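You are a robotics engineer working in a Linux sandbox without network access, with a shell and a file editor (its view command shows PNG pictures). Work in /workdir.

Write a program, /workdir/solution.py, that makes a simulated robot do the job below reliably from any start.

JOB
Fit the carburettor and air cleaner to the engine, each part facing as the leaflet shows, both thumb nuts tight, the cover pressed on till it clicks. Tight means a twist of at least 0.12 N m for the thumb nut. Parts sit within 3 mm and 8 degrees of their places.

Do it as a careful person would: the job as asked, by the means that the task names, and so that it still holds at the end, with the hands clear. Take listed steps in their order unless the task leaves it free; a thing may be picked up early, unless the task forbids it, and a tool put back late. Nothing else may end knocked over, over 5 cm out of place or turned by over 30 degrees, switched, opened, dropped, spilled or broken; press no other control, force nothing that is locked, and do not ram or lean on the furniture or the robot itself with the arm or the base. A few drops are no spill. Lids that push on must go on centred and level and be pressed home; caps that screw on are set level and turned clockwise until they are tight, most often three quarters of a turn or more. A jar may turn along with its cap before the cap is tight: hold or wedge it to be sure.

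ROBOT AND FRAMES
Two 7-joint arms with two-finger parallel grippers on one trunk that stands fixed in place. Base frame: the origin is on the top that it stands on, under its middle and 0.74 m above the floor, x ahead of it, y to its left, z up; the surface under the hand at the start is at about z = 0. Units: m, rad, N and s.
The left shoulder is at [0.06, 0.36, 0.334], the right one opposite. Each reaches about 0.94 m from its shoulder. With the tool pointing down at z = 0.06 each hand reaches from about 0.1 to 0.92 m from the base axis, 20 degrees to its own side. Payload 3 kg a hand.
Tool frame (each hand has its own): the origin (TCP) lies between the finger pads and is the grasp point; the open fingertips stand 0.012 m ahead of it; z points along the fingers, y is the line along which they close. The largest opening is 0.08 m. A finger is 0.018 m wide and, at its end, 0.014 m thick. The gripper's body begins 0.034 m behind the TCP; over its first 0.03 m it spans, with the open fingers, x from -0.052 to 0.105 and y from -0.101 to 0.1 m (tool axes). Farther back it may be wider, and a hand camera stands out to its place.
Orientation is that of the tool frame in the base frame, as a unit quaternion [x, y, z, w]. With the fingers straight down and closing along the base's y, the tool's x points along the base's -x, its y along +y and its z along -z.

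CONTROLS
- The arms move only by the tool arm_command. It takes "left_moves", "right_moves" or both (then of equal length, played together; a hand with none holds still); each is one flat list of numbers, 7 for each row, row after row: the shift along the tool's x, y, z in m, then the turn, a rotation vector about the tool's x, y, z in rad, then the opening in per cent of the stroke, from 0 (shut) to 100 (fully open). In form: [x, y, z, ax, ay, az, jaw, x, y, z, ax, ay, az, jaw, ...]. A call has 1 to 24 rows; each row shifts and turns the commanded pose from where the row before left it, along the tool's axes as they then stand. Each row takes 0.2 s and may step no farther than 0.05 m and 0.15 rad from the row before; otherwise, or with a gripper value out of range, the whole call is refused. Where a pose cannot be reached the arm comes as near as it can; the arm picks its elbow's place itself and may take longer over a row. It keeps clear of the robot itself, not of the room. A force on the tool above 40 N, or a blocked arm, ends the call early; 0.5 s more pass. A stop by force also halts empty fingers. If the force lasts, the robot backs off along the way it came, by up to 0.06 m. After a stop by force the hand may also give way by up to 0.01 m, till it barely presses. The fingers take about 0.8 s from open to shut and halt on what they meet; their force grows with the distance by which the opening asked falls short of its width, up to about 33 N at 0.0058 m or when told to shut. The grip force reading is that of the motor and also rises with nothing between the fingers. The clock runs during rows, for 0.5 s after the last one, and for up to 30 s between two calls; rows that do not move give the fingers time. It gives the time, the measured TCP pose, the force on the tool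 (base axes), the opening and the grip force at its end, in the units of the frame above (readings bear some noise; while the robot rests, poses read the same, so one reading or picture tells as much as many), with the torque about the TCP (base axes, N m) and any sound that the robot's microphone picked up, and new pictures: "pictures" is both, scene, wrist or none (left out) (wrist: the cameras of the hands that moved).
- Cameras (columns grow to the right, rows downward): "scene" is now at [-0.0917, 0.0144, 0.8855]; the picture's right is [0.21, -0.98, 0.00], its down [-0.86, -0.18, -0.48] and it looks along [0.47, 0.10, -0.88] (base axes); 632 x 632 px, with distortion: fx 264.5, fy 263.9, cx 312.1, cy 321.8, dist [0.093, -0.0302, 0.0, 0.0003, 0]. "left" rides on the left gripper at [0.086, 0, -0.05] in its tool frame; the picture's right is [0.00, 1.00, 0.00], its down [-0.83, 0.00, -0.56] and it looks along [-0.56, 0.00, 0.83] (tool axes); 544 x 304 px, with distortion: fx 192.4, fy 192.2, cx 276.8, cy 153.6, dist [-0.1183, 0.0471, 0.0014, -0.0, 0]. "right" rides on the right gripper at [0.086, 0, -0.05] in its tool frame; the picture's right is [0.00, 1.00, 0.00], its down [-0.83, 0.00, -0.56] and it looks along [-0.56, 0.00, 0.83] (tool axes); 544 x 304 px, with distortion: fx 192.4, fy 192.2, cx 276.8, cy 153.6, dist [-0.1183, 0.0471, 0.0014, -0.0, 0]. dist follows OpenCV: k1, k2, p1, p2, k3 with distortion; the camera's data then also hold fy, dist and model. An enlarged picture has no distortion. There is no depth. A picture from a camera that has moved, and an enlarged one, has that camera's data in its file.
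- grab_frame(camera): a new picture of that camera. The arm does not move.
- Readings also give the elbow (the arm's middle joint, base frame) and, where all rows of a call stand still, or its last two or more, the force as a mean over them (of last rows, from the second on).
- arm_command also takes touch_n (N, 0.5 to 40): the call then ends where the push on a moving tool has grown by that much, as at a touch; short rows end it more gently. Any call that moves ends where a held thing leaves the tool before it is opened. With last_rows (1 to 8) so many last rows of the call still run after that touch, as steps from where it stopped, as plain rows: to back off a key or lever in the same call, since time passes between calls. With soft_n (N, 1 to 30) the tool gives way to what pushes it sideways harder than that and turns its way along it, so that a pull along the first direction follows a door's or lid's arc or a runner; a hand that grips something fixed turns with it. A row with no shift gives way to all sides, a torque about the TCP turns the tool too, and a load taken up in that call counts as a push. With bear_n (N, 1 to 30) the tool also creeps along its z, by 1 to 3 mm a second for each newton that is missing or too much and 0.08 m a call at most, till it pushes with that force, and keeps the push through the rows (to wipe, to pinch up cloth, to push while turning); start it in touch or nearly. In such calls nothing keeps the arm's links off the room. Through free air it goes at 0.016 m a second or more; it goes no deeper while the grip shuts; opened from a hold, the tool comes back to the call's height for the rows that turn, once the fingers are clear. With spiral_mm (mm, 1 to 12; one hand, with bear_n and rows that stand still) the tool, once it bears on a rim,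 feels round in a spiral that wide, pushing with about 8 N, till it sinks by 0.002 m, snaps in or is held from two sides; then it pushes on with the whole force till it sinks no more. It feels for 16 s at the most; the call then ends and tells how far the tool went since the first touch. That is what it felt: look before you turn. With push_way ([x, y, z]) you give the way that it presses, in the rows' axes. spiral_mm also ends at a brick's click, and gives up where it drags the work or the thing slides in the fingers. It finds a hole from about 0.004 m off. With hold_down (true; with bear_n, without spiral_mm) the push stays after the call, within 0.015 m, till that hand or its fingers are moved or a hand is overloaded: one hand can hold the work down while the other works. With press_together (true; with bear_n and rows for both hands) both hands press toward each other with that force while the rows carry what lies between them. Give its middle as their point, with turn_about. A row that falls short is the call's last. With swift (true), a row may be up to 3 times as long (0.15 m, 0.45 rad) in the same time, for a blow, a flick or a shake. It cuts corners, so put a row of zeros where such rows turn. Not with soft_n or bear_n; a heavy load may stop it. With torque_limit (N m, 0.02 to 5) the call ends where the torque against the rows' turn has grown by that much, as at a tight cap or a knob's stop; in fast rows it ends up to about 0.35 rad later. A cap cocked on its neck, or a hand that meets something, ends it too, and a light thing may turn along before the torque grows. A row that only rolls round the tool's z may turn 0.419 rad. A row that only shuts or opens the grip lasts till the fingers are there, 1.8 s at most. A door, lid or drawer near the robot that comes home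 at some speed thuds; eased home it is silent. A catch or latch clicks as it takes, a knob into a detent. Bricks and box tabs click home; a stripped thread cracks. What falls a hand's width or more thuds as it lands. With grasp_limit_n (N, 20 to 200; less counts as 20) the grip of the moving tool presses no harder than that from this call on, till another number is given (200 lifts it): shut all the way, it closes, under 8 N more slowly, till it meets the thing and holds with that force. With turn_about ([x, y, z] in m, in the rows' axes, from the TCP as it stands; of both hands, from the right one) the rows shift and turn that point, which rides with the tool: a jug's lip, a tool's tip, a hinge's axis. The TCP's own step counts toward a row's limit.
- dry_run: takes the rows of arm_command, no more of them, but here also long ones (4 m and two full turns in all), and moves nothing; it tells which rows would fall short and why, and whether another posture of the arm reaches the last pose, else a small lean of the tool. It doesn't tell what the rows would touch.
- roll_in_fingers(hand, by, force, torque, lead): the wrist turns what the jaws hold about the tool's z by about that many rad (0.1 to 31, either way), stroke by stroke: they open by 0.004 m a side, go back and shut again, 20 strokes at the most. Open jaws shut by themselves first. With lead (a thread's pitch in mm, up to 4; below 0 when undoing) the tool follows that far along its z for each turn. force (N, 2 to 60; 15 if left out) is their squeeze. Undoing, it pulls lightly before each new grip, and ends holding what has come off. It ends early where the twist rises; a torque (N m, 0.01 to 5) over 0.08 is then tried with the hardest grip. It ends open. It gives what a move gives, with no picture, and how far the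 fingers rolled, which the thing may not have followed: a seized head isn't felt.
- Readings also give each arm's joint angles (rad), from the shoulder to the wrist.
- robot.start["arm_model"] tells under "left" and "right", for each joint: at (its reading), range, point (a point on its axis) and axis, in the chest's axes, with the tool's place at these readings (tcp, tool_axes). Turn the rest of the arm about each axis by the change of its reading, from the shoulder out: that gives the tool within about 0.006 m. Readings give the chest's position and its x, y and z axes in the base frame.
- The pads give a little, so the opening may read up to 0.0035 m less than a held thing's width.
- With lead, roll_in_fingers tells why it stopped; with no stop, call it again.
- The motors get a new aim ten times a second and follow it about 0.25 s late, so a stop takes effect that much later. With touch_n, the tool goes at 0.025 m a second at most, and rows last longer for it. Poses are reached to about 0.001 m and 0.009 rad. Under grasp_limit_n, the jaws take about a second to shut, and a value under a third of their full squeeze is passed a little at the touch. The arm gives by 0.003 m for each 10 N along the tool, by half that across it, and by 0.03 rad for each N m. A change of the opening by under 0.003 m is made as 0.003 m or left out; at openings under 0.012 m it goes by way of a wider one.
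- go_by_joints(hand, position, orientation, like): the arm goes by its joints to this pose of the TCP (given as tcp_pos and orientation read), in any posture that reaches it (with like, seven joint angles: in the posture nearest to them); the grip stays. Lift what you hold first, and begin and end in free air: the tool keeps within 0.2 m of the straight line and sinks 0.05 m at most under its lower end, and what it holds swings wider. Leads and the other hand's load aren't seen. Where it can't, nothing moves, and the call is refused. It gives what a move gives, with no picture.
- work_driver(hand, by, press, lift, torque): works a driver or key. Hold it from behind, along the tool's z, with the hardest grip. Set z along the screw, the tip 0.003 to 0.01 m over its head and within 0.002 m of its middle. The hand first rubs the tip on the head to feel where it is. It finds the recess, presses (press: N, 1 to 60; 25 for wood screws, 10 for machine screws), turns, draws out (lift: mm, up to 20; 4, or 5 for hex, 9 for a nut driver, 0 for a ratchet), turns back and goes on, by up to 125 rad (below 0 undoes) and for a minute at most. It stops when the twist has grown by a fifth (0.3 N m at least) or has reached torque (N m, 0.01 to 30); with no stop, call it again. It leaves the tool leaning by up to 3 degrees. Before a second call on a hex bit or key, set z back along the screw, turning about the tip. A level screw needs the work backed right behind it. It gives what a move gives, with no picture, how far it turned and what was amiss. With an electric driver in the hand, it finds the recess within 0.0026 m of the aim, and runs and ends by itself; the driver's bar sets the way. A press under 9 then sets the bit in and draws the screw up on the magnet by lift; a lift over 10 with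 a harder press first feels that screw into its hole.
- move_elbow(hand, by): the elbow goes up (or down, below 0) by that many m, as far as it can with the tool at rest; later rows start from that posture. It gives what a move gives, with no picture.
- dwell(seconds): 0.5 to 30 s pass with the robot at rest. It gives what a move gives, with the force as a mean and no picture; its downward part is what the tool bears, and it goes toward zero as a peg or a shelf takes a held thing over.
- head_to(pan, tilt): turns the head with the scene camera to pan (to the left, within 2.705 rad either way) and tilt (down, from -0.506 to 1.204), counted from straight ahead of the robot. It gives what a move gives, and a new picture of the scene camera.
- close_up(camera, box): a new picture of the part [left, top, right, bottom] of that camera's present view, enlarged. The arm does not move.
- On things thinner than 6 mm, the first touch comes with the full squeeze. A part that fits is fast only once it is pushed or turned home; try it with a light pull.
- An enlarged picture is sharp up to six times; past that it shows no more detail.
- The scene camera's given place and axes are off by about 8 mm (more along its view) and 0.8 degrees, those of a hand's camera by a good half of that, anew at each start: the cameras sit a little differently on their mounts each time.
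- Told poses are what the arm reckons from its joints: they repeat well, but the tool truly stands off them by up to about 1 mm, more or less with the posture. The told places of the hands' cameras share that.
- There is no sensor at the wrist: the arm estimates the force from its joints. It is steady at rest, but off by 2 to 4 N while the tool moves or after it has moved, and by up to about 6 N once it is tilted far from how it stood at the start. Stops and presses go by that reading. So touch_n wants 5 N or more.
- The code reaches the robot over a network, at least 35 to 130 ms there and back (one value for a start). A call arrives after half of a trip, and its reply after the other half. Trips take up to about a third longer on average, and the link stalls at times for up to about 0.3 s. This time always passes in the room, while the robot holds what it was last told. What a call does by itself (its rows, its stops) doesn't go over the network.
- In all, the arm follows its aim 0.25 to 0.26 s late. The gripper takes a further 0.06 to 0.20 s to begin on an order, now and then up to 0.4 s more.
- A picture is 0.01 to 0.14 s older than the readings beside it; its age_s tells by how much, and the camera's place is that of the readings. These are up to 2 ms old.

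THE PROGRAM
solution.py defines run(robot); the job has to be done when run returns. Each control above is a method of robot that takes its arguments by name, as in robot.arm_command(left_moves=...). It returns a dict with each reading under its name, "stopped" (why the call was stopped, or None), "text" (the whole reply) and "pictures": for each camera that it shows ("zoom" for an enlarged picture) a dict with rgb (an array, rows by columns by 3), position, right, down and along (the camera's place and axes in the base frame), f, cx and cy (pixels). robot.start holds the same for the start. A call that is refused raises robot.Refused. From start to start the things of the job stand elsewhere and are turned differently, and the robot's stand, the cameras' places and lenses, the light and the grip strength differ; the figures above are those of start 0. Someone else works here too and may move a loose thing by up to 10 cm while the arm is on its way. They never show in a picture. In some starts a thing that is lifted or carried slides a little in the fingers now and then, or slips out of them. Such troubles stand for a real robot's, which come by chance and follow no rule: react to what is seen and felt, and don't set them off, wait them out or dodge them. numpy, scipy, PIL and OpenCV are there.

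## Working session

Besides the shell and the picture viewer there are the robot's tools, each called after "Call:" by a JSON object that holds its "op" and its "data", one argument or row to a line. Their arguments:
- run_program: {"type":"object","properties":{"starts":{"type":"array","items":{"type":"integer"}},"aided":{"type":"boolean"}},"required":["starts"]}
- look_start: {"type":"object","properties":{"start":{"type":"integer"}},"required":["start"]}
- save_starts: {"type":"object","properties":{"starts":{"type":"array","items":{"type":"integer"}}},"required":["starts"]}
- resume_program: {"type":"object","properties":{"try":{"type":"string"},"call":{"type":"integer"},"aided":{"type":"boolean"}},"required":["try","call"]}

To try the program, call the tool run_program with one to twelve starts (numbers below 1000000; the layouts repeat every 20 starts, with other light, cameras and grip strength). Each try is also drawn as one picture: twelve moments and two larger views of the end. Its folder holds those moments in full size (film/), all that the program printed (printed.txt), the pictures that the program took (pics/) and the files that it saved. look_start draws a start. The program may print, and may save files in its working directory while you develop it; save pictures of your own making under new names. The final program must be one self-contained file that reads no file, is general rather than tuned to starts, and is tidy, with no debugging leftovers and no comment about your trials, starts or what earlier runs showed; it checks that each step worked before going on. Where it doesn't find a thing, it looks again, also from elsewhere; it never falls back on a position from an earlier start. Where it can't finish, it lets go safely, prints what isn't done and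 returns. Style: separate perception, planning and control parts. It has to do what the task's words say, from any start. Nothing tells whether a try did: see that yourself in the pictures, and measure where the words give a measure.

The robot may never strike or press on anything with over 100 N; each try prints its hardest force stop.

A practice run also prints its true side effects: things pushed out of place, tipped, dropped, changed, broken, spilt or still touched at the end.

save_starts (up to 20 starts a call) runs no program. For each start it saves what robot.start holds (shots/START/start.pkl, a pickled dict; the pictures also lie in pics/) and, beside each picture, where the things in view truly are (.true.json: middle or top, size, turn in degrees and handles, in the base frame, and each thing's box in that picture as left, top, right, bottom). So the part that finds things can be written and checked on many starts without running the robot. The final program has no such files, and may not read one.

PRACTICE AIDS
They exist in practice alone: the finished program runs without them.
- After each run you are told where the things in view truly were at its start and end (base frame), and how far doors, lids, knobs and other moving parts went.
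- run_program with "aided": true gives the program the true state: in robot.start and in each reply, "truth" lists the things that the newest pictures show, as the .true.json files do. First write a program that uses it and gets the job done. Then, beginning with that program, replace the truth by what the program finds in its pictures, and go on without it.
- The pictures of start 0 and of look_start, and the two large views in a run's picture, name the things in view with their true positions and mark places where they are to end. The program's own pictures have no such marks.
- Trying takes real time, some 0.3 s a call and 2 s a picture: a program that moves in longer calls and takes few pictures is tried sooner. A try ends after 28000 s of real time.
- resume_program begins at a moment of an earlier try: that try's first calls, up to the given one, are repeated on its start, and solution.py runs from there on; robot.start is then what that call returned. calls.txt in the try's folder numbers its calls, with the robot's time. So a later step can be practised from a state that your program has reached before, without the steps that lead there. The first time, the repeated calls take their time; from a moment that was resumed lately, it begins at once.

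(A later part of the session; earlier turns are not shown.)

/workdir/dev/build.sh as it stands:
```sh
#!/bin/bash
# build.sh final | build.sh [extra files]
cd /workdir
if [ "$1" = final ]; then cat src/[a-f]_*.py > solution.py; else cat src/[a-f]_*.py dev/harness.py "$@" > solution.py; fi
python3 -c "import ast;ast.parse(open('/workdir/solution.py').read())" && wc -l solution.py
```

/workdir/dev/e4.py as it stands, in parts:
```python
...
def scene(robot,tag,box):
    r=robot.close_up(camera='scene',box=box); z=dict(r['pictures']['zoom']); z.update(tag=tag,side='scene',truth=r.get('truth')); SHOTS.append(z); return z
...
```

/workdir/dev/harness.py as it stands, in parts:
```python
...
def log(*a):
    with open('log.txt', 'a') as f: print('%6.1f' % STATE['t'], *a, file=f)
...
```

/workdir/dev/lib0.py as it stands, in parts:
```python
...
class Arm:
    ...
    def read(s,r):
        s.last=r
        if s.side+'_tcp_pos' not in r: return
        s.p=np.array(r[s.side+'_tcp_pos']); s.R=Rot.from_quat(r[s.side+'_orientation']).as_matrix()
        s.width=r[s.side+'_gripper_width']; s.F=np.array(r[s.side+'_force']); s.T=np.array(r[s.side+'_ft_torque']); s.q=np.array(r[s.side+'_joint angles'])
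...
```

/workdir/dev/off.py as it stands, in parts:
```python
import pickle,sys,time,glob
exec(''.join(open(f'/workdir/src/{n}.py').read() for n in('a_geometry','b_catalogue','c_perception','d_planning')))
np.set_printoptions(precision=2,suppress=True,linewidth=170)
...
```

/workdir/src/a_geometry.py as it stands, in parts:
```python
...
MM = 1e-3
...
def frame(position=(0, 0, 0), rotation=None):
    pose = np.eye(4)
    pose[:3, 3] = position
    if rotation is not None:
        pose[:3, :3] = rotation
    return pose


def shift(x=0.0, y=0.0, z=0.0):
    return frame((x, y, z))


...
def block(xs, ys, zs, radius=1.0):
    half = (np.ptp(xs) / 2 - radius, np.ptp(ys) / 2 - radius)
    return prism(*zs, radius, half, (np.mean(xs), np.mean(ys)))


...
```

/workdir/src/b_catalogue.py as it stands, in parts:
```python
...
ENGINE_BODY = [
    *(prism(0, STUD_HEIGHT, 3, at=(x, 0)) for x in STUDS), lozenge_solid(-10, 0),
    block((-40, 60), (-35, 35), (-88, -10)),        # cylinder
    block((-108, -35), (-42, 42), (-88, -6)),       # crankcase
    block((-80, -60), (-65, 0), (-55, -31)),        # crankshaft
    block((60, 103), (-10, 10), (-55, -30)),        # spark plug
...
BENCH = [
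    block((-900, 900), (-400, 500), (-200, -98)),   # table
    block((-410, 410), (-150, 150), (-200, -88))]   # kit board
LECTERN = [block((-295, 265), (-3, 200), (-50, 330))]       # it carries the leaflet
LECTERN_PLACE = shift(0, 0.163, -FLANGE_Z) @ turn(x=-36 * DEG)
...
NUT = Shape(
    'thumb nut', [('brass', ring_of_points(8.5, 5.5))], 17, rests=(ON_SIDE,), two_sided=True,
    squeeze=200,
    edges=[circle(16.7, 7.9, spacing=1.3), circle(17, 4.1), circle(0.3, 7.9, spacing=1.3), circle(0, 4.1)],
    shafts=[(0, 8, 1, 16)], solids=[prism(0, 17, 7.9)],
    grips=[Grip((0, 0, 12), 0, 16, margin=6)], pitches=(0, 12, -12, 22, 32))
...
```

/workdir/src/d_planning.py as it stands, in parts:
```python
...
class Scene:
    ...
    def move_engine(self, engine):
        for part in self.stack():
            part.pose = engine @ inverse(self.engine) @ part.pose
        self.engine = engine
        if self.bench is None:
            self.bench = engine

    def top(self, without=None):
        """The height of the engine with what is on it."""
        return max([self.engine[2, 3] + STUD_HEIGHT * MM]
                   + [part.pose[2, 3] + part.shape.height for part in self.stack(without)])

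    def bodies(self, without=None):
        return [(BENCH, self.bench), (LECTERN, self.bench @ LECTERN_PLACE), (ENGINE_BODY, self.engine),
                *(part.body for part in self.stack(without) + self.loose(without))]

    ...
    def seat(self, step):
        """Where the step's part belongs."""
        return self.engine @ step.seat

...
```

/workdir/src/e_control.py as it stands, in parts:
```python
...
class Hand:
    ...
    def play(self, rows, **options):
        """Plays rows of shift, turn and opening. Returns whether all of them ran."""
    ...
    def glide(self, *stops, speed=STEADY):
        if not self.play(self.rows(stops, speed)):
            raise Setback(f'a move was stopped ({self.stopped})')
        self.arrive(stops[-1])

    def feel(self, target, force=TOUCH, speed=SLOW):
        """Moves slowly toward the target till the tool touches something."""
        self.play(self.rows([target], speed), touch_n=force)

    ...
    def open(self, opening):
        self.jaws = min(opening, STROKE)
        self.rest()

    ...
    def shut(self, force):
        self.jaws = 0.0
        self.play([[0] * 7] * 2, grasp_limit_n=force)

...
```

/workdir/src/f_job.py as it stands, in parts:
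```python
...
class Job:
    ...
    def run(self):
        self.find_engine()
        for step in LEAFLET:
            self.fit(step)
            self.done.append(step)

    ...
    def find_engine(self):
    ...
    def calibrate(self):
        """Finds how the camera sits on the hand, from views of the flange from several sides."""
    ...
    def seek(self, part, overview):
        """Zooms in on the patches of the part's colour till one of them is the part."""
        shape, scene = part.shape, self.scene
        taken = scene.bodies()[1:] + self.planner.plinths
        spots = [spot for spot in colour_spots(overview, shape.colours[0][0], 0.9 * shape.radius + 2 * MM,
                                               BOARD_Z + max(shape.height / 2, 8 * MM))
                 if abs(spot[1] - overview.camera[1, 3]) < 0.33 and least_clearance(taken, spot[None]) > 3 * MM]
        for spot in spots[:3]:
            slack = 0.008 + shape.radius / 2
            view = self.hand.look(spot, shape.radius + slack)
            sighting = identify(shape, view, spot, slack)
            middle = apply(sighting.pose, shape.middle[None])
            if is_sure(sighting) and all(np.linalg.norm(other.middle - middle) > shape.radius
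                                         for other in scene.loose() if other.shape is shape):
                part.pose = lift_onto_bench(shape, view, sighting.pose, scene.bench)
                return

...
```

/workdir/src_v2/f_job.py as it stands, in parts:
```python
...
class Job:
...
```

View /workdir/pics/a.png

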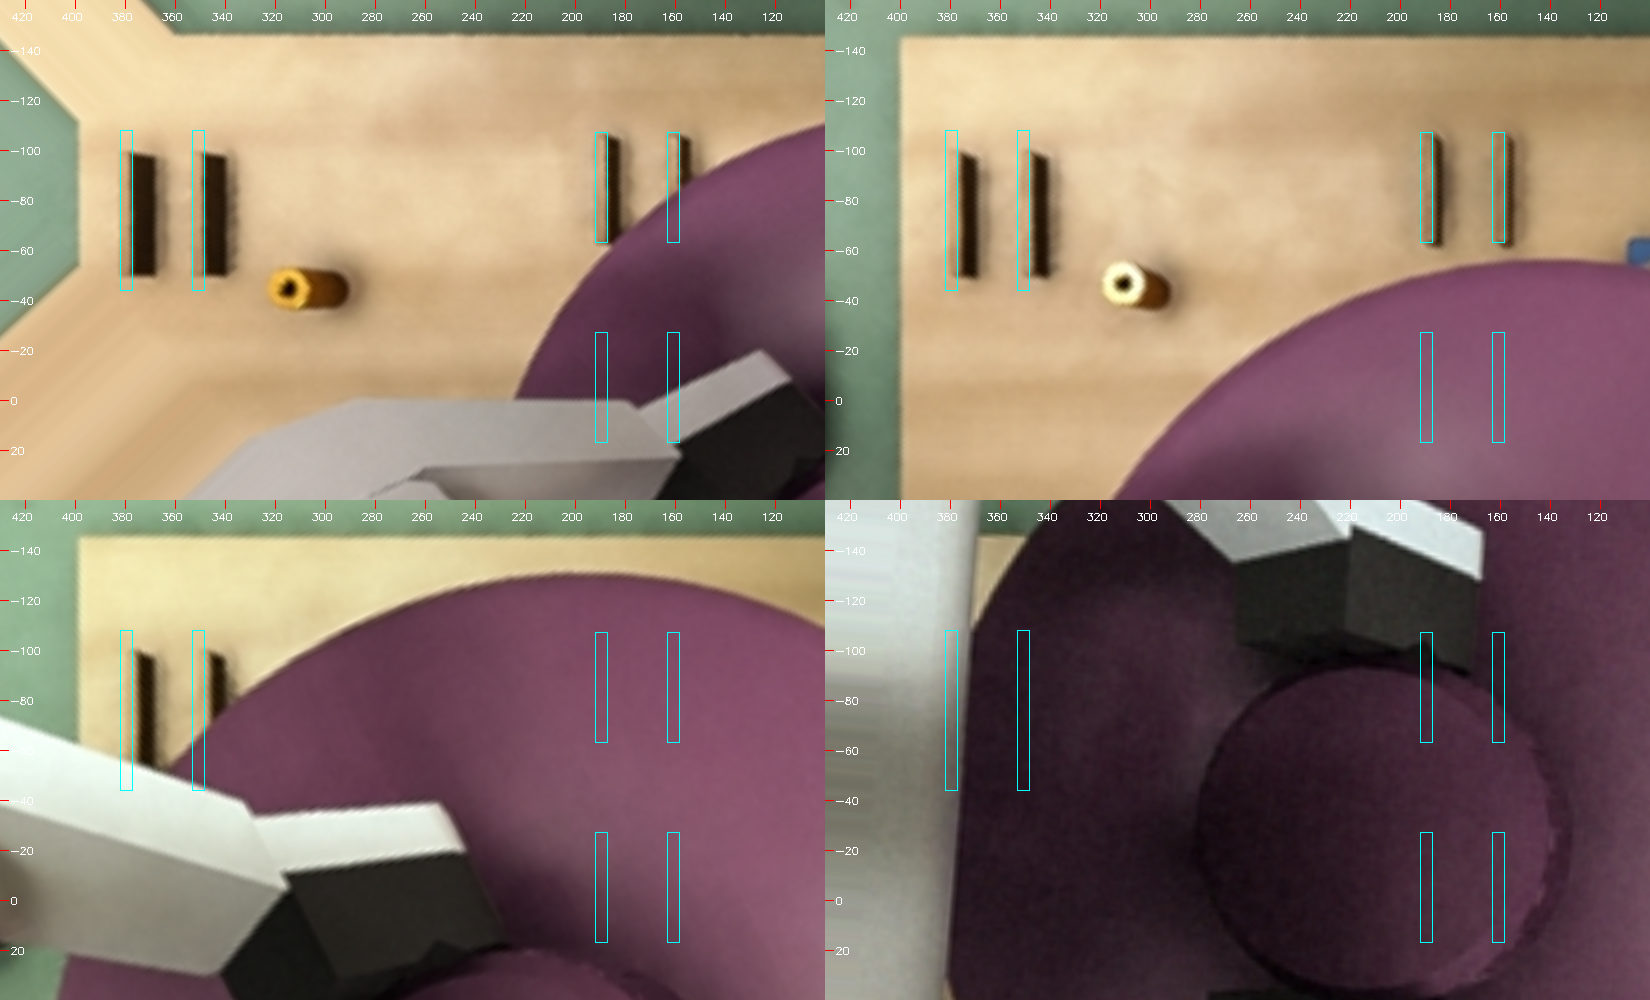

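```bash
cd /workdir; cat > dev/sub.py <<'E'
def sub(f,a,b):
    p=f'/workdir/src/{f}.py' if '/' not in f else f; s=open(p).read(); assert s.count(a)==1,(f,a,s.count(a)); open(p,'w').write(s.replace(a,b))
def cut(f,a,b,new):
    p=f'/workdir/src/{f}.py'; s=open(p).read(); i=s.index(a); j=s.index(b,i); open(p,'w').write(s[:i]+new+s[j:])
E
python3 - <<'E'
exec(open('/workdir/dev/sub.py').read())
sub('b_catalogue',"LECTERN = [","""RAILS = [block((x + side - 2.3, x + side + 2.3), (y - half, y + half), (-88, -79))     # for the flat parts
         for x, y, half in ((-175, -85, 22), (-175, -5, 22), (-365, -75, 26)) for side in (-14.3, 14.3)]
LECTERN = [""")
sub('d_planning',"return [(BENCH, self.bench), (LECTERN, self.bench @ LECTERN_PLACE), (ENGINE_BODY, self.engine),\n                *(part","return [(BENCH, self.bench), (RAILS, self.bench), (LECTERN, self.bench @ LECTERN_PLACE),\n                (ENGINE_BODY, self.engine), *(part")
sub('d_planning',"""        if self.bench is None:
            self.bench = engine
""","")
sub('f_job',"taken = scene.bodies()[1:] +","taken = scene.bodies()[2:] +")
sub('f_job',"        self.find_engine()\n        for step","        self.find_engine()\n        self.calibrate()\n        self.scene.bench = self.scene.engine\n        for step")
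E
cat > dev/x3.py <<'E'
# measure the axial slip force of the pads on the first tightened nut
_tighten = Job.tighten
def tighten(self, part, nut):
    _tighten(self, part, nut)
    if part.step.x < 0: return
    hand = self.hand; seat = self.scene.seat(part.step); top = hand.aim
    tool = frame(seat[:3, 3] + (0, 0, NUT.height + 7 * MM), top[:3, :3])
    hand.glide(shift(z=0.02) @ tool); hand.feel(tool); hand.shut(200); log('FRICTION'); z0 = hand.pose[2, 3]
    for k in range(12):
        hand.play([[0, 0, 0.0015, 0, 0, 0, 0], [0] * 7, [0] * 7])
        if hand.stopped or z0 - hand.pose[2, 3] > 0.0035: break
    hand.aim = hand.pose; hand.open(0.026); hand.glide(top)
Job.tighten = tighten
E
python3 dev/t4.py 0 1 2 4 8 13 | grep -E "gasket|layout|NONE|nut" | cut -c1-130; dev/build.sh dev/x3.py
```

```text
layout 0
  gasket            0.2s kind 0 right ang   0 relpitch   0 tilt  0 cost 1.91+0.08 drop  5 back   5 [ 1.2  0.6 -0.1  1.2  0.   1.3 
  gasket            0.3s kind 0 left  ang   0 relpitch  22 tilt 22 cost 1.58+0.55 drop 31 back  43 [-0.2 -0.6  0.   2.8  0.4  1.1 
  thumb nut         1.1s kind 3 right ang   0 relpitch  90 tilt  0 cost 1.85+0.05 drop  0 back   0 [ 1.3  0.1 -0.1  2.1  0.   1.  
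  thumb nut         0.5s kind 0 right ang   0 relpitch   0 tilt  0 cost 1.11+0.00 drop  0 back   0 [ 1.2 -0.4  0.   2.6  0.   1.  
layout 1
  gasket            0.3s kind 0 right ang   0 relpitch   0 tilt  0 cost 1.65+0.09 drop  5 back   5 [ 1.2  0.3 -0.1  1.8  0.   1.1 
  gasket            0.3s kind 0 left  ang   0 relpitch   0 tilt  0 cost 0.98+0.47 drop 28 back   4 [ 0.4 -0.6  0.   2.8  0.   1.  
  thumb nut         0.4s kind 0 left  ang   0 relpitch  12 tilt 12 cost 0.58+0.02 drop  0 back   0 [ 0.  -0.5 -0.   2.6 -0.   1.2 
  thumb nut         0.4s kind 0 right ang   0 relpitch   0 tilt  0 cost 1.16+0.01 drop  0 back   0 [ 1.3 -0.3 -0.   2.4 -0.   1.  
layout 2
  gasket            0.3s kind 0 right ang   0 relpitch   0 tilt  0 cost 1.65+0.09 drop  5 back   5 [ 1.2  0.3 -0.1  1.8  0.   1.1 
  gasket            0.3s kind 0 left  ang   0 relpitch   0 tilt  0 cost 0.99+0.47 drop 28 back   4 [ 0.4 -0.6  0.   2.8  0.   1.  
  thumb nut         0.3s kind 0 right ang   0 relpitch  32 tilt 32 cost 2.66+0.02 drop  0 back  19 [ 2.1 -0.2 -0.7  2.4 -0.9  0.9 
  thumb nut         0.5s kind 0 right ang   0 relpitch   0 tilt  0 cost 1.11+0.01 drop  0 back   0 [ 1.1 -0.5 -0.   2.7 -0.   1.  
layout 4
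  gasket            0.3s kind 0 left  ang   0 relpitch   0 tilt  0 cost 1.32+0.09 drop  5 back   4 [ 0.8 -0.7 -0.   2.8 -0.   1.  
  gasket            0.3s kind 0 left  ang   0 relpitch   0 tilt  0 cost 0.93+0.43 drop 28 back   4 [ 0.6 -0.4  0.   2.6  0.   1.  
  thumb nut         0.4s kind 0 left  ang   0 relpitch  12 tilt 12 cost 1.01+0.01 drop  0 back   0 [ 0.4 -0.5  0.   2.6 -0.   1.2 
  thumb nut         0.5s kind 0 left  ang   0 relpitch   0 tilt  0 cost 1.45+0.02 drop  0 back   0 [ 1.3 -0.  -0.1  2.2 -0.   1.  
layout 8
  gasket            0.4s kind 0 right ang   0 relpitch   0 tilt  0 cost 1.65+0.09 drop  5 back   5 [ 1.2  0.3 -0.1  1.8  0.   1.1 
  gasket            0.2s kind 0 left  ang   0 relpitch   0 tilt  0 cost 0.98+0.47 drop 28 back   4 [ 0.4 -0.6  0.   2.8  0.   1.  
  thumb nut         0.7s kind 0 left  ang   0 relpitch   0 tilt  0 cost 0.40+0.04 drop  0 back   0 [ 0.  -0.6 -0.   2.7 -0.   1.  
  thumb nut         0.3s kind 0 right ang   0 relpitch   0 tilt  0 cost 1.26+0.01 drop  0 back   0 [ 1.2 -0.3 -0.   2.4 -0.   1.  
layout 13
  gasket            0.3s kind 0 right ang   0 relpitch   0 tilt  0 cost 1.65+0.09 drop  5 back   5 [ 1.2  0.3 -0.1  1.8  0.   1.1 
  gasket            0.4s kind 0 left  ang   0 relpitch   0 tilt  0 cost 0.98+0.47 drop 28 back   4 [ 0.4 -0.6  0.   2.8  0.   1.  
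  thumb nut         0.4s kind 0 right ang   0 relpitch   0 tilt  0 cost 1.44+0.02 drop  0 back   0 [ 1.2  0.  -0.   2.1  0.   1.  
  thumb nut         0.3s kind 0 right ang   0 relpitch   0 tilt  0 cost 1.15+0.01 drop  0 back   0 [ 1.1 -0.3  0.   2.5  0.   1.  
1779 solution.py
```

Call:
{"op": "run_program", "data": {
  "starts": [60,61,62,64,66,68,69,70,71,73,74,78],
  "aided": true
}}

```text
start 60: the program ran to its end; ended at 423 s after 331 calls; force stops 0; side effects: ca nut0 is still touched; picture: runs/018_start60/film.png
truly, at the start (base frame, m): intake gasket middle [0.29, 0.325, 0.02], turned -90.0 degrees; baffle plate middle [0.299, 0.515, 0.031], turned -90.0 degrees; intake gasket middle [0.37, 0.325, 0.02], turned -90.0 degrees; new carburettor middle [0.456, 0.409, 0.027], turned 158.0 degrees; filter base middle [0.437, -0.045, 0.017], turned -90.0 degrees; pleated element middle [0.458, -0.244, 0.026], turned -144.0 degrees; pre-filter sleeve middle [0.288, -0.04, 0.025], turned -90.0 degrees; thumb nut middle [0.206, 0.206, 0.008], turned -90.0 degrees; thumb nut middle [0.185, 0.012, 0.009], turned -80.0 degrees; filter cover middle [0.224, -0.217, 0.035], turned 141.0 degrees; intake leaflet middle [0.643, 0.187, 0.133], turned -89.0 degrees; short engine middle [0.375, 0.155, 0.09], turned -90.0 degrees
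truly, at the end (base frame, m): intake gasket middle [0.372, 0.144, 0.099], turned 90.0 degrees; new carburettor middle [0.365, 0.145, 0.136], turned -91.0 degrees; filter base middle [0.372, 0.143, 0.16], turned -92.0 degrees; pleated element middle [0.458, -0.244, 0.026], turned -144.0 degrees; pre-filter sleeve middle [0.288, -0.04, 0.025], turned -90.0 degrees; thumb nut middle [0.376, 0.119, 0.188], turned -101.0 degrees; thumb nut middle [0.185, 0.012, 0.009], turned -80.0 degrees; filter cover middle [0.224, -0.217, 0.035], turned 141.0 degrees; short engine middle [0.372, 0.148, 0.09], turned -91.0 degrees; intake kit board middle [0.375, 0.15, 0.01], turned -90.0 degrees; intake leaflet middle [0.643, 0.187, 0.133], turned -89.0 degrees; towel middle [0.338, 0.704, 0.022], its own corners [[0.307, 0.786, 0.003], [0.23, 0.709, 0.008], [0.449, 0.648, 0.003], [0.395, 0.774, 0.021]], 25% lying open
thumb nut: it had to be laid out afresh
thumb nut: a move was stopped (stopped in row 4 (right hand): the arm was blocked; the commanded pose is now the measured one)
thumb nut: a move was stopped (stopped in row 2 (right hand): the arm was blocked; the commanded pose is now the measured one)
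thumb nut: a move was stopped (stopped in row 2 (right hand): the arm was blocked; the commanded pose is now the measured one)
thumb nut: it lies otherwise than it seemed
thumb nut: the engine was not where it had been
thumb nut: the engine was not where it had been
thumb nut: the arm fell short
thumb nut: the arm fell short
thumb nut: the arm fell short
Could not clear the hand: the arm fell short.
Stopped: the thumb nut would not go on. Not fitted: thumb nut, thumb nut, filter element, pre-filter sleeve, filter cover.

start 61: the program ran to its end; ended at 670 s after 485 calls; force stops 2, the hardest at 45 N; side effects: none; picture: runs/018_start61/film.png
truly, at the start (base frame, m): intake gasket middle [0.29, 0.225, 0.02], turned -90.0 degrees; baffle plate middle [0.299, 0.415, 0.031], turned -90.0 degrees; intake gasket middle [0.37, 0.225, 0.02], turned -90.0 degrees; new carburettor middle [0.455, 0.32, 0.027], turned -156.0 degrees; filter base middle [0.437, -0.145, 0.017], turned -90.0 degrees; pleated element middle [0.516, -0.302, 0.026], turned -96.0 degrees; pre-filter sleeve middle [0.288, -0.14, 0.025], turned -90.0 degrees; thumb nut middle [0.382, 0.365, 0.019], turned 5.0 degrees; thumb nut middle [0.185, 0.073, 0.009], turned 144.0 degrees; filter cover middle [0.271, -0.307, 0.038], turned -143.0 degrees; intake leaflet middle [0.645, 0.05, 0.133], turned -90.0 degrees; short engine middle [0.375, 0.055, 0.09], turned -90.0 degrees; towel middle [0.338, 0.604, 0.022], its own corners [[0.307, 0.686, 0.003], [0.23, 0.609, 0.008], [0.449, 0.548, 0.003], [0.395, 0.674, 0.021]], 25% lying open; intake kit board middle [0.375, 0.05, 0.01], turned -90.0 degrees
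truly, at the end (base frame, m): intake gasket middle [0.376, 0.051, 0.118], turned -90.0 degrees; new carburettor middle [0.369, 0.052, 0.136], turned -90.0 degrees; filter base middle [0.375, 0.05, 0.16], turned -90.0 degrees; thumb nut middle [0.375, 0.072, 0.165], turned -86.0 degrees; filter cover middle [0.375, 0.05, 0.185], turned -98.0 degrees; short engine middle [0.375, 0.055, 0.09], turned -90.0 degrees; intake kit board middle [0.375, 0.05, 0.01], turned -90.0 degrees; intake leaflet middle [0.645, 0.05, 0.133], turned -90.0 degrees; towel middle [0.338, 0.604, 0.022], its own corners [[0.307, 0.686, 0.003], [0.23, 0.609, 0.008], [0.449, 0.548, 0.003], [0.395, 0.674, 0.021]], 25% lying open
thumb nut: it is no longer where it was
thumb nut: it is no longer where it was
The carburettor and the air cleaner are fitted.

start 62: the program ran to its end; ended at 135 s after 115 calls; force stops 0; side effects: none; picture: runs/018_start62/film.png
truly, at the start (base frame, m): intake gasket middle [0.29, 0.225, 0.02], turned -90.0 degrees; insulator block middle [0.217, 0.388, 0.015], turned 115.0 degrees; baffle plate middle [0.299, 0.415, 0.031], turned -90.0 degrees; intake gasket middle [0.37, 0.225, 0.02], turned -90.0 degrees; new carburettor middle [0.428, 0.365, 0.027], turned 95.0 degrees; filter base middle [0.437, -0.145, 0.017], turned -90.0 degrees; pleated element middle [0.462, -0.328, 0.026], turned 109.0 degrees; pre-filter sleeve middle [0.233, -0.131, 0.025], turned 93.0 degrees; thumb nut middle [0.286, 0.106, 0.019], turned -172.0 degrees; thumb nut middle [0.229, -0.039, 0.019], turned -91.0 degrees; filter cover middle [0.254, -0.317, 0.037], turned 65.0 degrees; intake leaflet middle [0.648, 0.048, 0.133], turned -92.0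 degrees; short engine middle [0.375, 0.055, 0.09], turned -90.0 degrees; intake kit board middle [0.375, 0.05, 0.01], turned -90.0 degrees
truly, at the end (base frame, m): intake gasket middle [0.29, 0.225, 0.02], turned -90.0 degrees; insulator block middle [0.217, 0.388, 0.015], turned 115.0 degrees; baffle plate middle [0.299, 0.415, 0.031], turned -90.0 degrees; intake gasket middle [0.375, 0.05, 0.099], turned -90.0 degrees; new carburettor middle [0.428, 0.365, 0.027], turned 95.0 degrees; filter base middle [0.437, -0.145, 0.017], turned -90.0 degrees; pleated element middle [0.462, -0.328, 0.026], turned 109.0 degrees; pre-filter sleeve middle [0.233, -0.131, 0.025], turned 93.0 degrees; thumb nut middle [0.286, 0.106, 0.019], turned -172.0 degrees; thumb nut middle [0.229, -0.039, 0.019], turned -91.0 degrees; filter cover middle [0.254, -0.317, 0.037], turned 65.0 degrees; towel middle [0.338, 0.604, 0.022], its own corners [[0.307, 0.686, 0.003], [0.23, 0.609, 0.008], [0.449, 0.548, 0.003], [0.395, 0.674, 0.021]], 25% lying open; short engine middle [0.375, 0.055, 0.09], turned -90.0 degrees; intake kit board middle [0.375, 0.05, 0.01], turned -90.0 degrees
insulator block: there is no way to take hold of it
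insulator block: there is no way to take hold of it
insulator block: there is no way to take hold of it
insulator block: there is no way to take hold of it
insulator block: there is no way to take hold of it
insulator block: there is no way to take hold of it
insulator block: there is no way to take hold of it
insulator block: there is no way to take hold of it
insulator block: there is no way to take hold of it
insulator block: there is no way to take hold of it
Stopped: the insulator block would not go on. Not fitted: insulator block, baffle plate, gasket, carburettor, filter base, thumb nut, thumb nut, filter element, pre-filter sleeve, filter cover.

start 64: the program ran to its end; ended at 1082 s after 700 calls; force stops 2, the hardest at 43 N; side effects: none; picture: runs/018_start64/film.png
truly, at the start (base frame, m): intake gasket middle [0.29, 0.125, 0.02], turned -90.0 degrees; insulator block middle [0.22, 0.259, 0.016], turned -110.0 degrees; baffle plate middle [0.299, 0.315, 0.031], turned -90.0 degrees; intake gasket middle [0.37, 0.125, 0.02], turned -90.0 degrees; new carburettor middle [0.441, 0.238, 0.027], turned 149.0 degrees; filter base middle [0.437, -0.245, 0.017], turned -90.0 degrees; pleated element middle [0.471, -0.375, 0.026], turned 74.0 degrees; pre-filter sleeve middle [0.288, -0.24, 0.025], turned -90.0 degrees; thumb nut middle [0.33, 0.256, 0.019], turned 81.0 degrees; thumb nut middle [0.174, -0.205, 0.009], turned -173.0 degrees; filter cover middle [0.259, -0.398, 0.038], turned -136.0 degrees; intake leaflet middle [0.643, -0.029, 0.133], turned -91.0 degrees; short engine middle [0.375, -0.045, 0.09], turned -90.0 degrees
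truly, at the end (base frame, m): filter cover middle [0.376, -0.05, 0.185], turned -89.0 degrees; short engine middle [0.375, -0.045, 0.09], turned -90.0 degrees; intake kit board middle [0.375, -0.05, 0.01], turned -90.0 degrees; intake leaflet middle [0.643, -0.029, 0.133], turned -91.0 degrees; towel middle [0.338, 0.504, 0.022], its own corners [[0.307, 0.586, 0.003], [0.23, 0.509, 0.008], [0.449, 0.448, 0.003], [0.395, 0.574, 0.021]], 25% lying open
thumb nut: it is no longer where it was
thumb nut: it is no longer where it was
thumb nut: it is no longer where it was
The carburettor and the air cleaner are fitted.

start 66: the program ran to its end; ended at 620 s after 436 calls; force stops 2, the hardest at 47 N; side effects: none; picture: runs/018_start66/film.png
truly, at the start (base frame, m): intake gasket middle [0.29, 0.225, 0.02], turned -90.0 degrees; insulator block middle [0.168, 0.203, 0.008], turned 176.0 degrees; baffle plate middle [0.299, 0.415, 0.031], turned -90.0 degrees; intake gasket middle [0.37, 0.225, 0.02], turned -90.0 degrees; new carburettor middle [0.46, 0.392, 0.027], turned -107.0 degrees; filter base middle [0.437, -0.145, 0.017], turned -90.0 degrees; pleated element middle [0.503, -0.282, 0.026], turned 12.0 degrees; pre-filter sleeve middle [0.288, -0.14, 0.025], turned -90.0 degrees; thumb nut middle [0.442, 0.271, 0.019], turned 10.0 degrees; thumb nut middle [0.18, 0.026, 0.009], turned 162.0 degrees; filter cover middle [0.27, -0.319, 0.038], turned -19.0 degrees; intake leaflet middle [0.652, 0.042, 0.133], turned -89.0 degrees; short engine middle [0.375, 0.055, 0.09], turned -90.0 degrees; intake kit board middle [0.375, 0.05, 0.01], turned -90.0 degrees; towel middle [0.338, 0.604, 0.022], its own corners [[0.307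, 0.686, 0.003], [0.23, 0.609, 0.008], [0.449, 0.548, 0.003], [0.395, 0.674, 0.021]], 25% lying open
truly, at the end (base frame, m): intake gasket middle [0.375, 0.051, 0.118], turned -90.0 degrees; new carburettor middle [0.369, 0.053, 0.136], turned -90.0 degrees; filter base middle [0.375, 0.051, 0.16], turned -89.0 degrees; thumb nut middle [0.375, 0.072, 0.165], turned -35.0 degrees; filter cover middle [0.375, 0.051, 0.185], turned 71.0 degrees; short engine middle [0.375, 0.055, 0.09], turned -90.0 degrees; intake kit board middle [0.375, 0.05, 0.01], turned -90.0 degrees; intake leaflet middle [0.652, 0.042, 0.133], turned -89.0 degrees; towel middle [0.338, 0.604, 0.022], its own corners [[0.307, 0.686, 0.003], [0.23, 0.609, 0.008], [0.449, 0.548, 0.003], [0.395, 0.674, 0.021]], 25% lying open
thumb nut: the arm fell short
The carburettor and the air cleaner are fitted.

start 68: the program ran to its end; ended at 602 s after 413 calls; force stops 2, the hardest at 45 N; side effects: none; picture: runs/018_start68/film.png
truly, at the start (base frame, m): intake gasket middle [0.29, 0.225, 0.02], turned -90.0 degrees; insulator block middle [0.212, 0.394, 0.015], turned 47.0 degrees; baffle plate middle [0.299, 0.415, 0.031], turned -90.0 degrees; intake gasket middle [0.37, 0.225, 0.02], turned -90.0 degrees; new carburettor middle [0.475, 0.379, 0.027], turned 83.0 degrees; filter base middle [0.437, -0.145, 0.017], turned -90.0 degrees; pleated element middle [0.509, -0.349, 0.024], turned 54.0 degrees; pre-filter sleeve middle [0.288, -0.14, 0.025], turned -90.0 degrees; thumb nut middle [0.41, 0.362, 0.019], turned -158.0 degrees; thumb nut middle [0.208, 0.064, 0.009], turned 29.0 degrees; filter cover middle [0.257, -0.322, 0.037], turned 150.0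 degrees; intake leaflet middle [0.641, 0.075, 0.133], turned -91.0 degrees; short engine middle [0.375, 0.055, 0.09], turned -90.0 degrees; intake kit board middle [0.375, 0.05, 0.01], turned -90.0 degrees
truly, at the end (base frame, m): baffle plate middle [0.375, 0.051, 0.128], turned -90.0 degrees; intake gasket middle [0.375, 0.051, 0.099], turned -90.0 degrees; new carburettor middle [0.369, 0.052, 0.136], turned -90.0 degrees; filter base middle [0.375, 0.051, 0.16], turned -90.0 degrees; pleated element middle [0.375, 0.051, 0.173], turned 11.0 degrees; pre-filter sleeve middle [0.374, 0.051, 0.172], turned -94.0 degrees; thumb nut middle [0.375, 0.072, 0.165], turned 144.0 degrees; filter cover middle [0.375, 0.051, 0.185], turned 68.0 degrees; short engine middle [0.375, 0.055, 0.09], turned -90.0 degrees; intake kit board middle [0.375, 0.05, 0.01], turned -90.0 degrees; intake leaflet middle [0.641, 0.075, 0.133], turned -91.0 degrees
The carburettor and the air cleaner are fitted.

start 69: the program ran to its end; ended at 981 s after 625 calls; force stops 1, the hardest at 41 N; side effects: none; picture: runs/018_start69/film.png
truly, at the start (base frame, m): intake gasket middle [0.29, 0.225, 0.02], turned -90.0 degrees; insulator block middle [0.214, 0.257, 0.015], turned -21.0 degrees; baffle plate middle [0.299, 0.415, 0.031], turned -90.0 degrees; intake gasket middle [0.37, 0.225, 0.02], turned -90.0 degrees; new carburettor middle [0.48, 0.317, 0.027], turned 7.0 degrees; filter base middle [0.437, -0.145, 0.017], turned -90.0 degrees; pleated element middle [0.521, -0.345, 0.023], turned -138.0 degrees; pre-filter sleeve middle [0.288, -0.14, 0.025], turned -90.0 degrees; thumb nut middle [0.234, 0.151, 0.019], turned -140.0 degrees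; thumb nut middle [0.205, 0.017, 0.009], turned 17.0 degrees; filter cover middle [0.236, -0.322, 0.036], turned -93.0 degrees; intake leaflet middle [0.648, 0.045, 0.133], turned -90.0 degrees; short engine middle [0.375, 0.055, 0.09], turned -90.0 degrees
truly, at the end (base frame, m): new carburettor middle [0.37, 0.052, 0.136], turned -90.0 degrees; filter base middle [0.376, 0.05, 0.16], turned -90.0 degrees; pleated element middle [0.375, 0.05, 0.173], turned -1.0 degrees; pre-filter sleeve middle [0.288, -0.14, 0.025], turned -90.0 degrees; thumb nut middle [0.376, 0.071, 0.165], turned -155.0 degrees; thumb nut middle [0.375, 0.027, 0.165], turned 94.0 degrees; filter cover middle [0.237, -0.323, 0.036], turned -93.0 degrees; short engine middle [0.375, 0.054, 0.09], turned -90.0 degrees; intake leaflet middle [0.648, 0.045, 0.133], turned -90.0 degrees; intake kit board middle [0.375, 0.05, 0.01], turned -90.0 degrees
thumb nut: it does not run down
Stopped: the pre-filter sleeve is not to be found. Not fitted: pre-filter sleeve, filter cover.

start 70: the program ran to its end; ended at 389 s after 284 calls; force stops 0; side effects: none; picture: runs/018_start70/film.png
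truly, at the start (base frame, m): intake gasket middle [0.29, 0.325, 0.02], turned -90.0 degrees; baffle plate middle [0.299, 0.515, 0.031], turned -90.0 degrees; intake gasket middle [0.37, 0.325, 0.02], turned -90.0 degrees; new carburettor middle [0.444, 0.398, 0.027], turned 71.0 degrees; filter base middle [0.457, -0.045, 0.017], turned 1.0 degrees; pleated element middle [0.457, -0.217, 0.026], turned -147.0 degrees; pre-filter sleeve middle [0.288, -0.04, 0.025], turned -90.0 degrees; thumb nut middle [0.272, 0.252, 0.019], turned -76.0 degrees; thumb nut middle [0.27, 0.16, 0.019], turned -115.0 degrees; filter cover middle [0.195, -0.211, 0.034], turned 136.0 degrees; intake leaflet middle [0.645, 0.227, 0.133], turned -90.0 degrees; short engine middle [0.375, 0.155, 0.09], turned -90.0 degrees; towel middle [0.338, 0.704, 0.022], its own corners [[0.307, 0.786, 0.003], [0.23, 0.709, 0.008], [0.449, 0.648, 0.003], [0.395, 0.774, 0.021]], 25% lying open; intake kit board middle [0.375, 0.15, 0.01], turned -90.0 degrees
truly, at the end (base frame, m): insulator block middle [0.375, 0.15, 0.107], turned 91.0 degrees; baffle plate middle [0.374, 0.15, 0.127], turned -90.0 degrees; intake gasket middle [0.375, 0.15, 0.118], turned 91.0 degrees; new carburettor middle [0.368, 0.152, 0.136], turned -89.0 degrees; filter base middle [0.438, 0.03, 0.026], turned 47.0 degrees; pleated element middle [0.457, -0.217, 0.026], turned -147.0 degrees; pre-filter sleeve middle [0.288, -0.04, 0.025], turned -90.0 degrees; thumb nut middle [0.272, 0.252, 0.019], turned -76.0 degrees; thumb nut middle [0.27, 0.16, 0.019], turned -115.0 degrees; filter cover middle [0.195, -0.211, 0.034], turned 136.0 degrees; short engine middle [0.375, 0.155, 0.09], turned -90.0 degrees; intake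 kit board middle [0.375, 0.15, 0.01], turned -90.0 degrees; intake leaflet middle [0.645, 0.227, 0.133], turned -90.0 degrees; towel middle [0.338, 0.704, 0.022], its own corners [[0.307, 0.786, 0.003], [0.23, 0.709, 0.008], [0.449, 0.648, 0.003], [0.395, 0.774, 0.021]], 25% lying open
filter base: it is no longer where it was
filter base: the arm fell short
filter base: it is no longer where it was
filter base: it is no longer where it was
filter base: it is no longer where it was
filter base: it is no longer where it was
filter base: it lies otherwise than it seemed
filter base: it is no longer where it was
filter base: it is no longer where it was
filter base: it is no longer where it was
Stopped: the filter base would not go on. Not fitted: filter base, thumb nut, thumb nut, filter element, pre-filter sleeve, filter cover.

start 71: the program ran to its end; ended at 567 s after 431 calls; force stops 2, the hardest at 47 N; side effects: none; picture: runs/018_start71/film.png
truly, at the start (base frame, m): intake gasket middle [0.29, 0.225, 0.02], turned -90.0 degrees; insulator block middle [0.207, 0.229, 0.014], turned -132.0 degrees; baffle plate middle [0.299, 0.415, 0.031], turned -90.0 degrees; intake gasket middle [0.37, 0.225, 0.02], turned -90.0 degrees; new carburettor middle [0.427, 0.33, 0.027], turned -124.0 degrees; filter base middle [0.437, -0.145, 0.017], turned -90.0 degrees; pleated element middle [0.505, -0.339, 0.025], turned -142.0 degrees; pre-filter sleeve middle [0.288, -0.14, 0.025], turned -90.0 degrees; thumb nut middle [0.318, 0.314, 0.019], turned 118.0 degrees; thumb nut middle [0.175, -0.044, 0.009], turned -179.0 degrees; filter cover middle [0.301, -0.329, 0.038], turned -102.0 degrees; intake leaflet middle [0.648, 0.04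, 0.133], turned -91.0 degrees; short engine middle [0.375, 0.055, 0.09], turned -90.0 degrees; intake kit board middle [0.375, 0.05, 0.01], turned -90.0 degrees
truly, at the end (base frame, m): new carburettor middle [0.369, 0.052, 0.136], turned -90.0 degrees; filter base middle [0.375, 0.05, 0.16], turned -89.0 degrees; filter cover middle [0.375, 0.05, 0.185], turned -13.0 degrees; short engine middle [0.375, 0.055, 0.09], turned -90.0 degrees; intake kit board middle [0.375, 0.05, 0.01], turned -90.0 degrees; intake leaflet middle [0.648, 0.04, 0.133], turned -91.0 degrees; towel middle [0.338, 0.604, 0.022], its own corners [[0.307, 0.686, 0.003], [0.23, 0.609, 0.008], [0.449, 0.548, 0.003], [0.395, 0.674, 0.021]], 25% lying open
filter base: it is no longer where it was
The carburettor and the air cleaner are fitted.

start 73: the program ran to its end; ended at 650 s after 473 calls; force stops 1, the hardest at 43 N; side effects: none; picture: runs/018_start73/film.png
truly, at the start (base frame, m): intake gasket middle [0.29, 0.225, 0.02], turned -90.0 degrees; insulator block middle [0.209, 0.316, 0.014], turned -43.0 degrees; baffle plate middle [0.299, 0.415, 0.031], turned -90.0 degrees; intake gasket middle [0.37, 0.225, 0.02], turned -90.0 degrees; new carburettor middle [0.427, 0.361, 0.027], turned -44.0 degrees; filter base middle [0.437, -0.145, 0.017], turned -90.0 degrees; pleated element middle [0.469, -0.331, 0.026], turned -60.0 degrees; pre-filter sleeve middle [0.278, -0.132, 0.025], turned 16.0 degrees; thumb nut middle [0.247, 0.145, 0.019], turned -126.0 degrees; thumb nut middle [0.236, 0.041, 0.019], turned -146.0 degrees; filter cover middle [0.268, -0.366, 0.035], turned 31.0 degrees; intake leaflet middle [0.647, 0.017, 0.133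], turned -90.0 degrees; short engine middle [0.375, 0.055, 0.09], turned -90.0 degrees; intake kit board middle [0.375, 0.05, 0.01], turned -90.0 degrees; towel middle [0.338, 0.604, 0.022], its own corners [[0.307, 0.686, 0.003], [0.23, 0.609, 0.008], [0.449, 0.548, 0.003], [0.395, 0.674, 0.021]], 25% lying open
truly, at the end (base frame, m): intake gasket middle [0.375, 0.051, 0.118], turned -90.0 degrees; baffle plate middle [0.375, 0.051, 0.128], turned -90.0 degrees; intake gasket middle [0.376, 0.051, 0.099], turned -90.0 degrees; new carburettor middle [0.369, 0.053, 0.136], turned -90.0 degrees; filter base middle [0.375, 0.05, 0.16], turned -92.0 degrees; pre-filter sleeve middle [0.375, 0.05, 0.172], turned 15.0 degrees; filter cover middle [0.375, 0.05, 0.185], turned 120.0 degrees; short engine middle [0.375, 0.055, 0.09], turned -90.0 degrees; intake kit board middle [0.375, 0.05, 0.01], turned -90.0 degrees; intake leaflet middle [0.647, 0.017, 0.133], turned -90.0 degrees; towel middle [0.338, 0.604, 0.022], its own corners [[0.307, 0.686, 0.003], [0.23, 0.609, 0.008], [0.449, 0.548, 0.003], [0.395, 0.674, 0.021]], 25% lying open
insulator block: the fingers touched something on the way down
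insulator block: a move was stopped (stopped in row 4 (left hand): the held thing left the tool; the commanded pose is now the measured one)
The carburettor and the air cleaner are fitted.

start 74: the program ran to its end; ended at 662 s after 460 calls; force stops 2, the hardest at 44 N; side effects: none; picture: runs/018_start74/film.png
truly, at the start (base frame, m): intake gasket middle [0.29, 0.225, 0.02], turned -90.0 degrees; insulator block middle [0.214, 0.399, 0.014], turned -78.0 degrees; baffle plate middle [0.299, 0.415, 0.031], turned -90.0 degrees; intake gasket middle [0.37, 0.225, 0.02], turned -90.0 degrees; new carburettor middle [0.475, 0.357, 0.027], turned -40.0 degrees; filter base middle [0.437, -0.145, 0.017], turned -90.0 degrees; pleated element middle [0.521, -0.294, 0.026], turned 57.0 degrees; pre-filter sleeve middle [0.288, -0.14, 0.025], turned -90.0 degrees; thumb nut middle [0.253, 0.131, 0.019], turned 75.0 degrees; thumb nut middle [0.167, -0.121, 0.009], turned 9.0 degrees; filter cover middle [0.293, -0.377, 0.036], turned -16.0 degrees; intake leaflet middle [0.64, 0.069, 0.133], turned -89.0 degrees; short engine middle [0.375, 0.055, 0.09], turned -90.0 degrees
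truly, at the end (base frame, m): new carburettor middle [0.368, 0.053, 0.136], turned -90.0 degrees; filter base middle [0.375, 0.051, 0.16], turned -91.0 degrees; pleated element middle [0.375, 0.051, 0.173], turned 97.0 degrees; filter cover middle [0.375, 0.051, 0.185], turned 77.0 degrees; short engine middle [0.375, 0.056, 0.09], turned -90.0 degrees; intake kit board middle [0.375, 0.05, 0.01], turned -90.0 degrees; intake leaflet middle [0.64, 0.069, 0.133], turned -89.0 degrees; towel middle [0.338, 0.604, 0.022], its own corners [[0.307, 0.686, 0.003], [0.23, 0.609, 0.008], [0.449, 0.548, 0.003], [0.395, 0.674, 0.021]], 25% lying open
insulator block: it lies otherwise than it seemed
insulator block: it lies otherwise than it seemed
thumb nut: the arm fell short
The carburettor and the air cleaner are fitted.

start 78: the program ran to its end; ended at 712 s after 499 calls; force stops 1, the hardest at 42 N; side effects: none; picture: runs/018_start78/film.png
truly, at the start (base frame, m): intake gasket middle [0.29, 0.225, 0.02], turned -90.0 degrees; insulator block middle [0.216, 0.177, 0.015], turned -107.0 degrees; baffle plate middle [0.299, 0.415, 0.031], turned -90.0 degrees; intake gasket middle [0.37, 0.225, 0.02], turned -90.0 degrees; new carburettor middle [0.461, 0.28, 0.027], turned -33.0 degrees; filter base middle [0.437, -0.145, 0.017], turned -90.0 degrees; pleated element middle [0.532, -0.318, 0.025], turned -81.0 degrees; pre-filter sleeve middle [0.288, -0.14, 0.025], turned -90.0 degrees; thumb nut middle [0.28, 0.132, 0.019], turned -108.0 degrees; thumb nut middle [0.274, 0.044, 0.019], turned 93.0 degrees; filter cover middle [0.242, -0.34, 0.035], turned -19.0 degrees; intake leaflet middle [0.647, 0.031, 0.133], turned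 -90.0 degrees; short engine middle [0.375, 0.055, 0.09], turned -90.0 degrees
truly, at the end (base frame, m): new carburettor middle [0.368, 0.052, 0.136], turned -90.0 degrees; filter base middle [0.375, 0.05, 0.16], turned -91.0 degrees; pleated element middle [0.533, -0.318, 0.025], turned -80.0 degrees; pre-filter sleeve middle [0.288, -0.14, 0.025], turned -90.0 degrees; thumb nut middle [0.375, 0.072, 0.165], turned -94.0 degrees; thumb nut middle [0.375, 0.028, 0.165], turned -65.0 degrees; filter cover middle [0.242, -0.34, 0.035], turned -19.0 degrees; towel middle [0.338, 0.604, 0.022], its own corners [[0.307, 0.686, 0.003], [0.23, 0.609, 0.008], [0.449, 0.548, 0.003], [0.395, 0.674, 0.021]], 25% lying open
insulator block: it lies otherwise than it seemed
carburettor: a move was stopped (stopped in row 5 (left hand): the held thing left the tool; the commanded pose is now the measured one)
thumb nut: the arm fell short
thumb nut: it lies otherwise than it seemed
thumb nut: it does not run down
thumb nut: it is not on the engine
thumb nut: it lies otherwise than it seemed
thumb nut: it is no longer where it was
thumb nut: it is no longer where it was
thumb nut: it lies otherwise than it seemed
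thumb nut: it is no longer where it was
thumb nut: it lies otherwise than it seemed
thumb nut: it is no longer where it was
Stopped: the thumb nut would not go on. Not fitted: thumb nut, filter element, pre-filter sleeve, filter cover.
```

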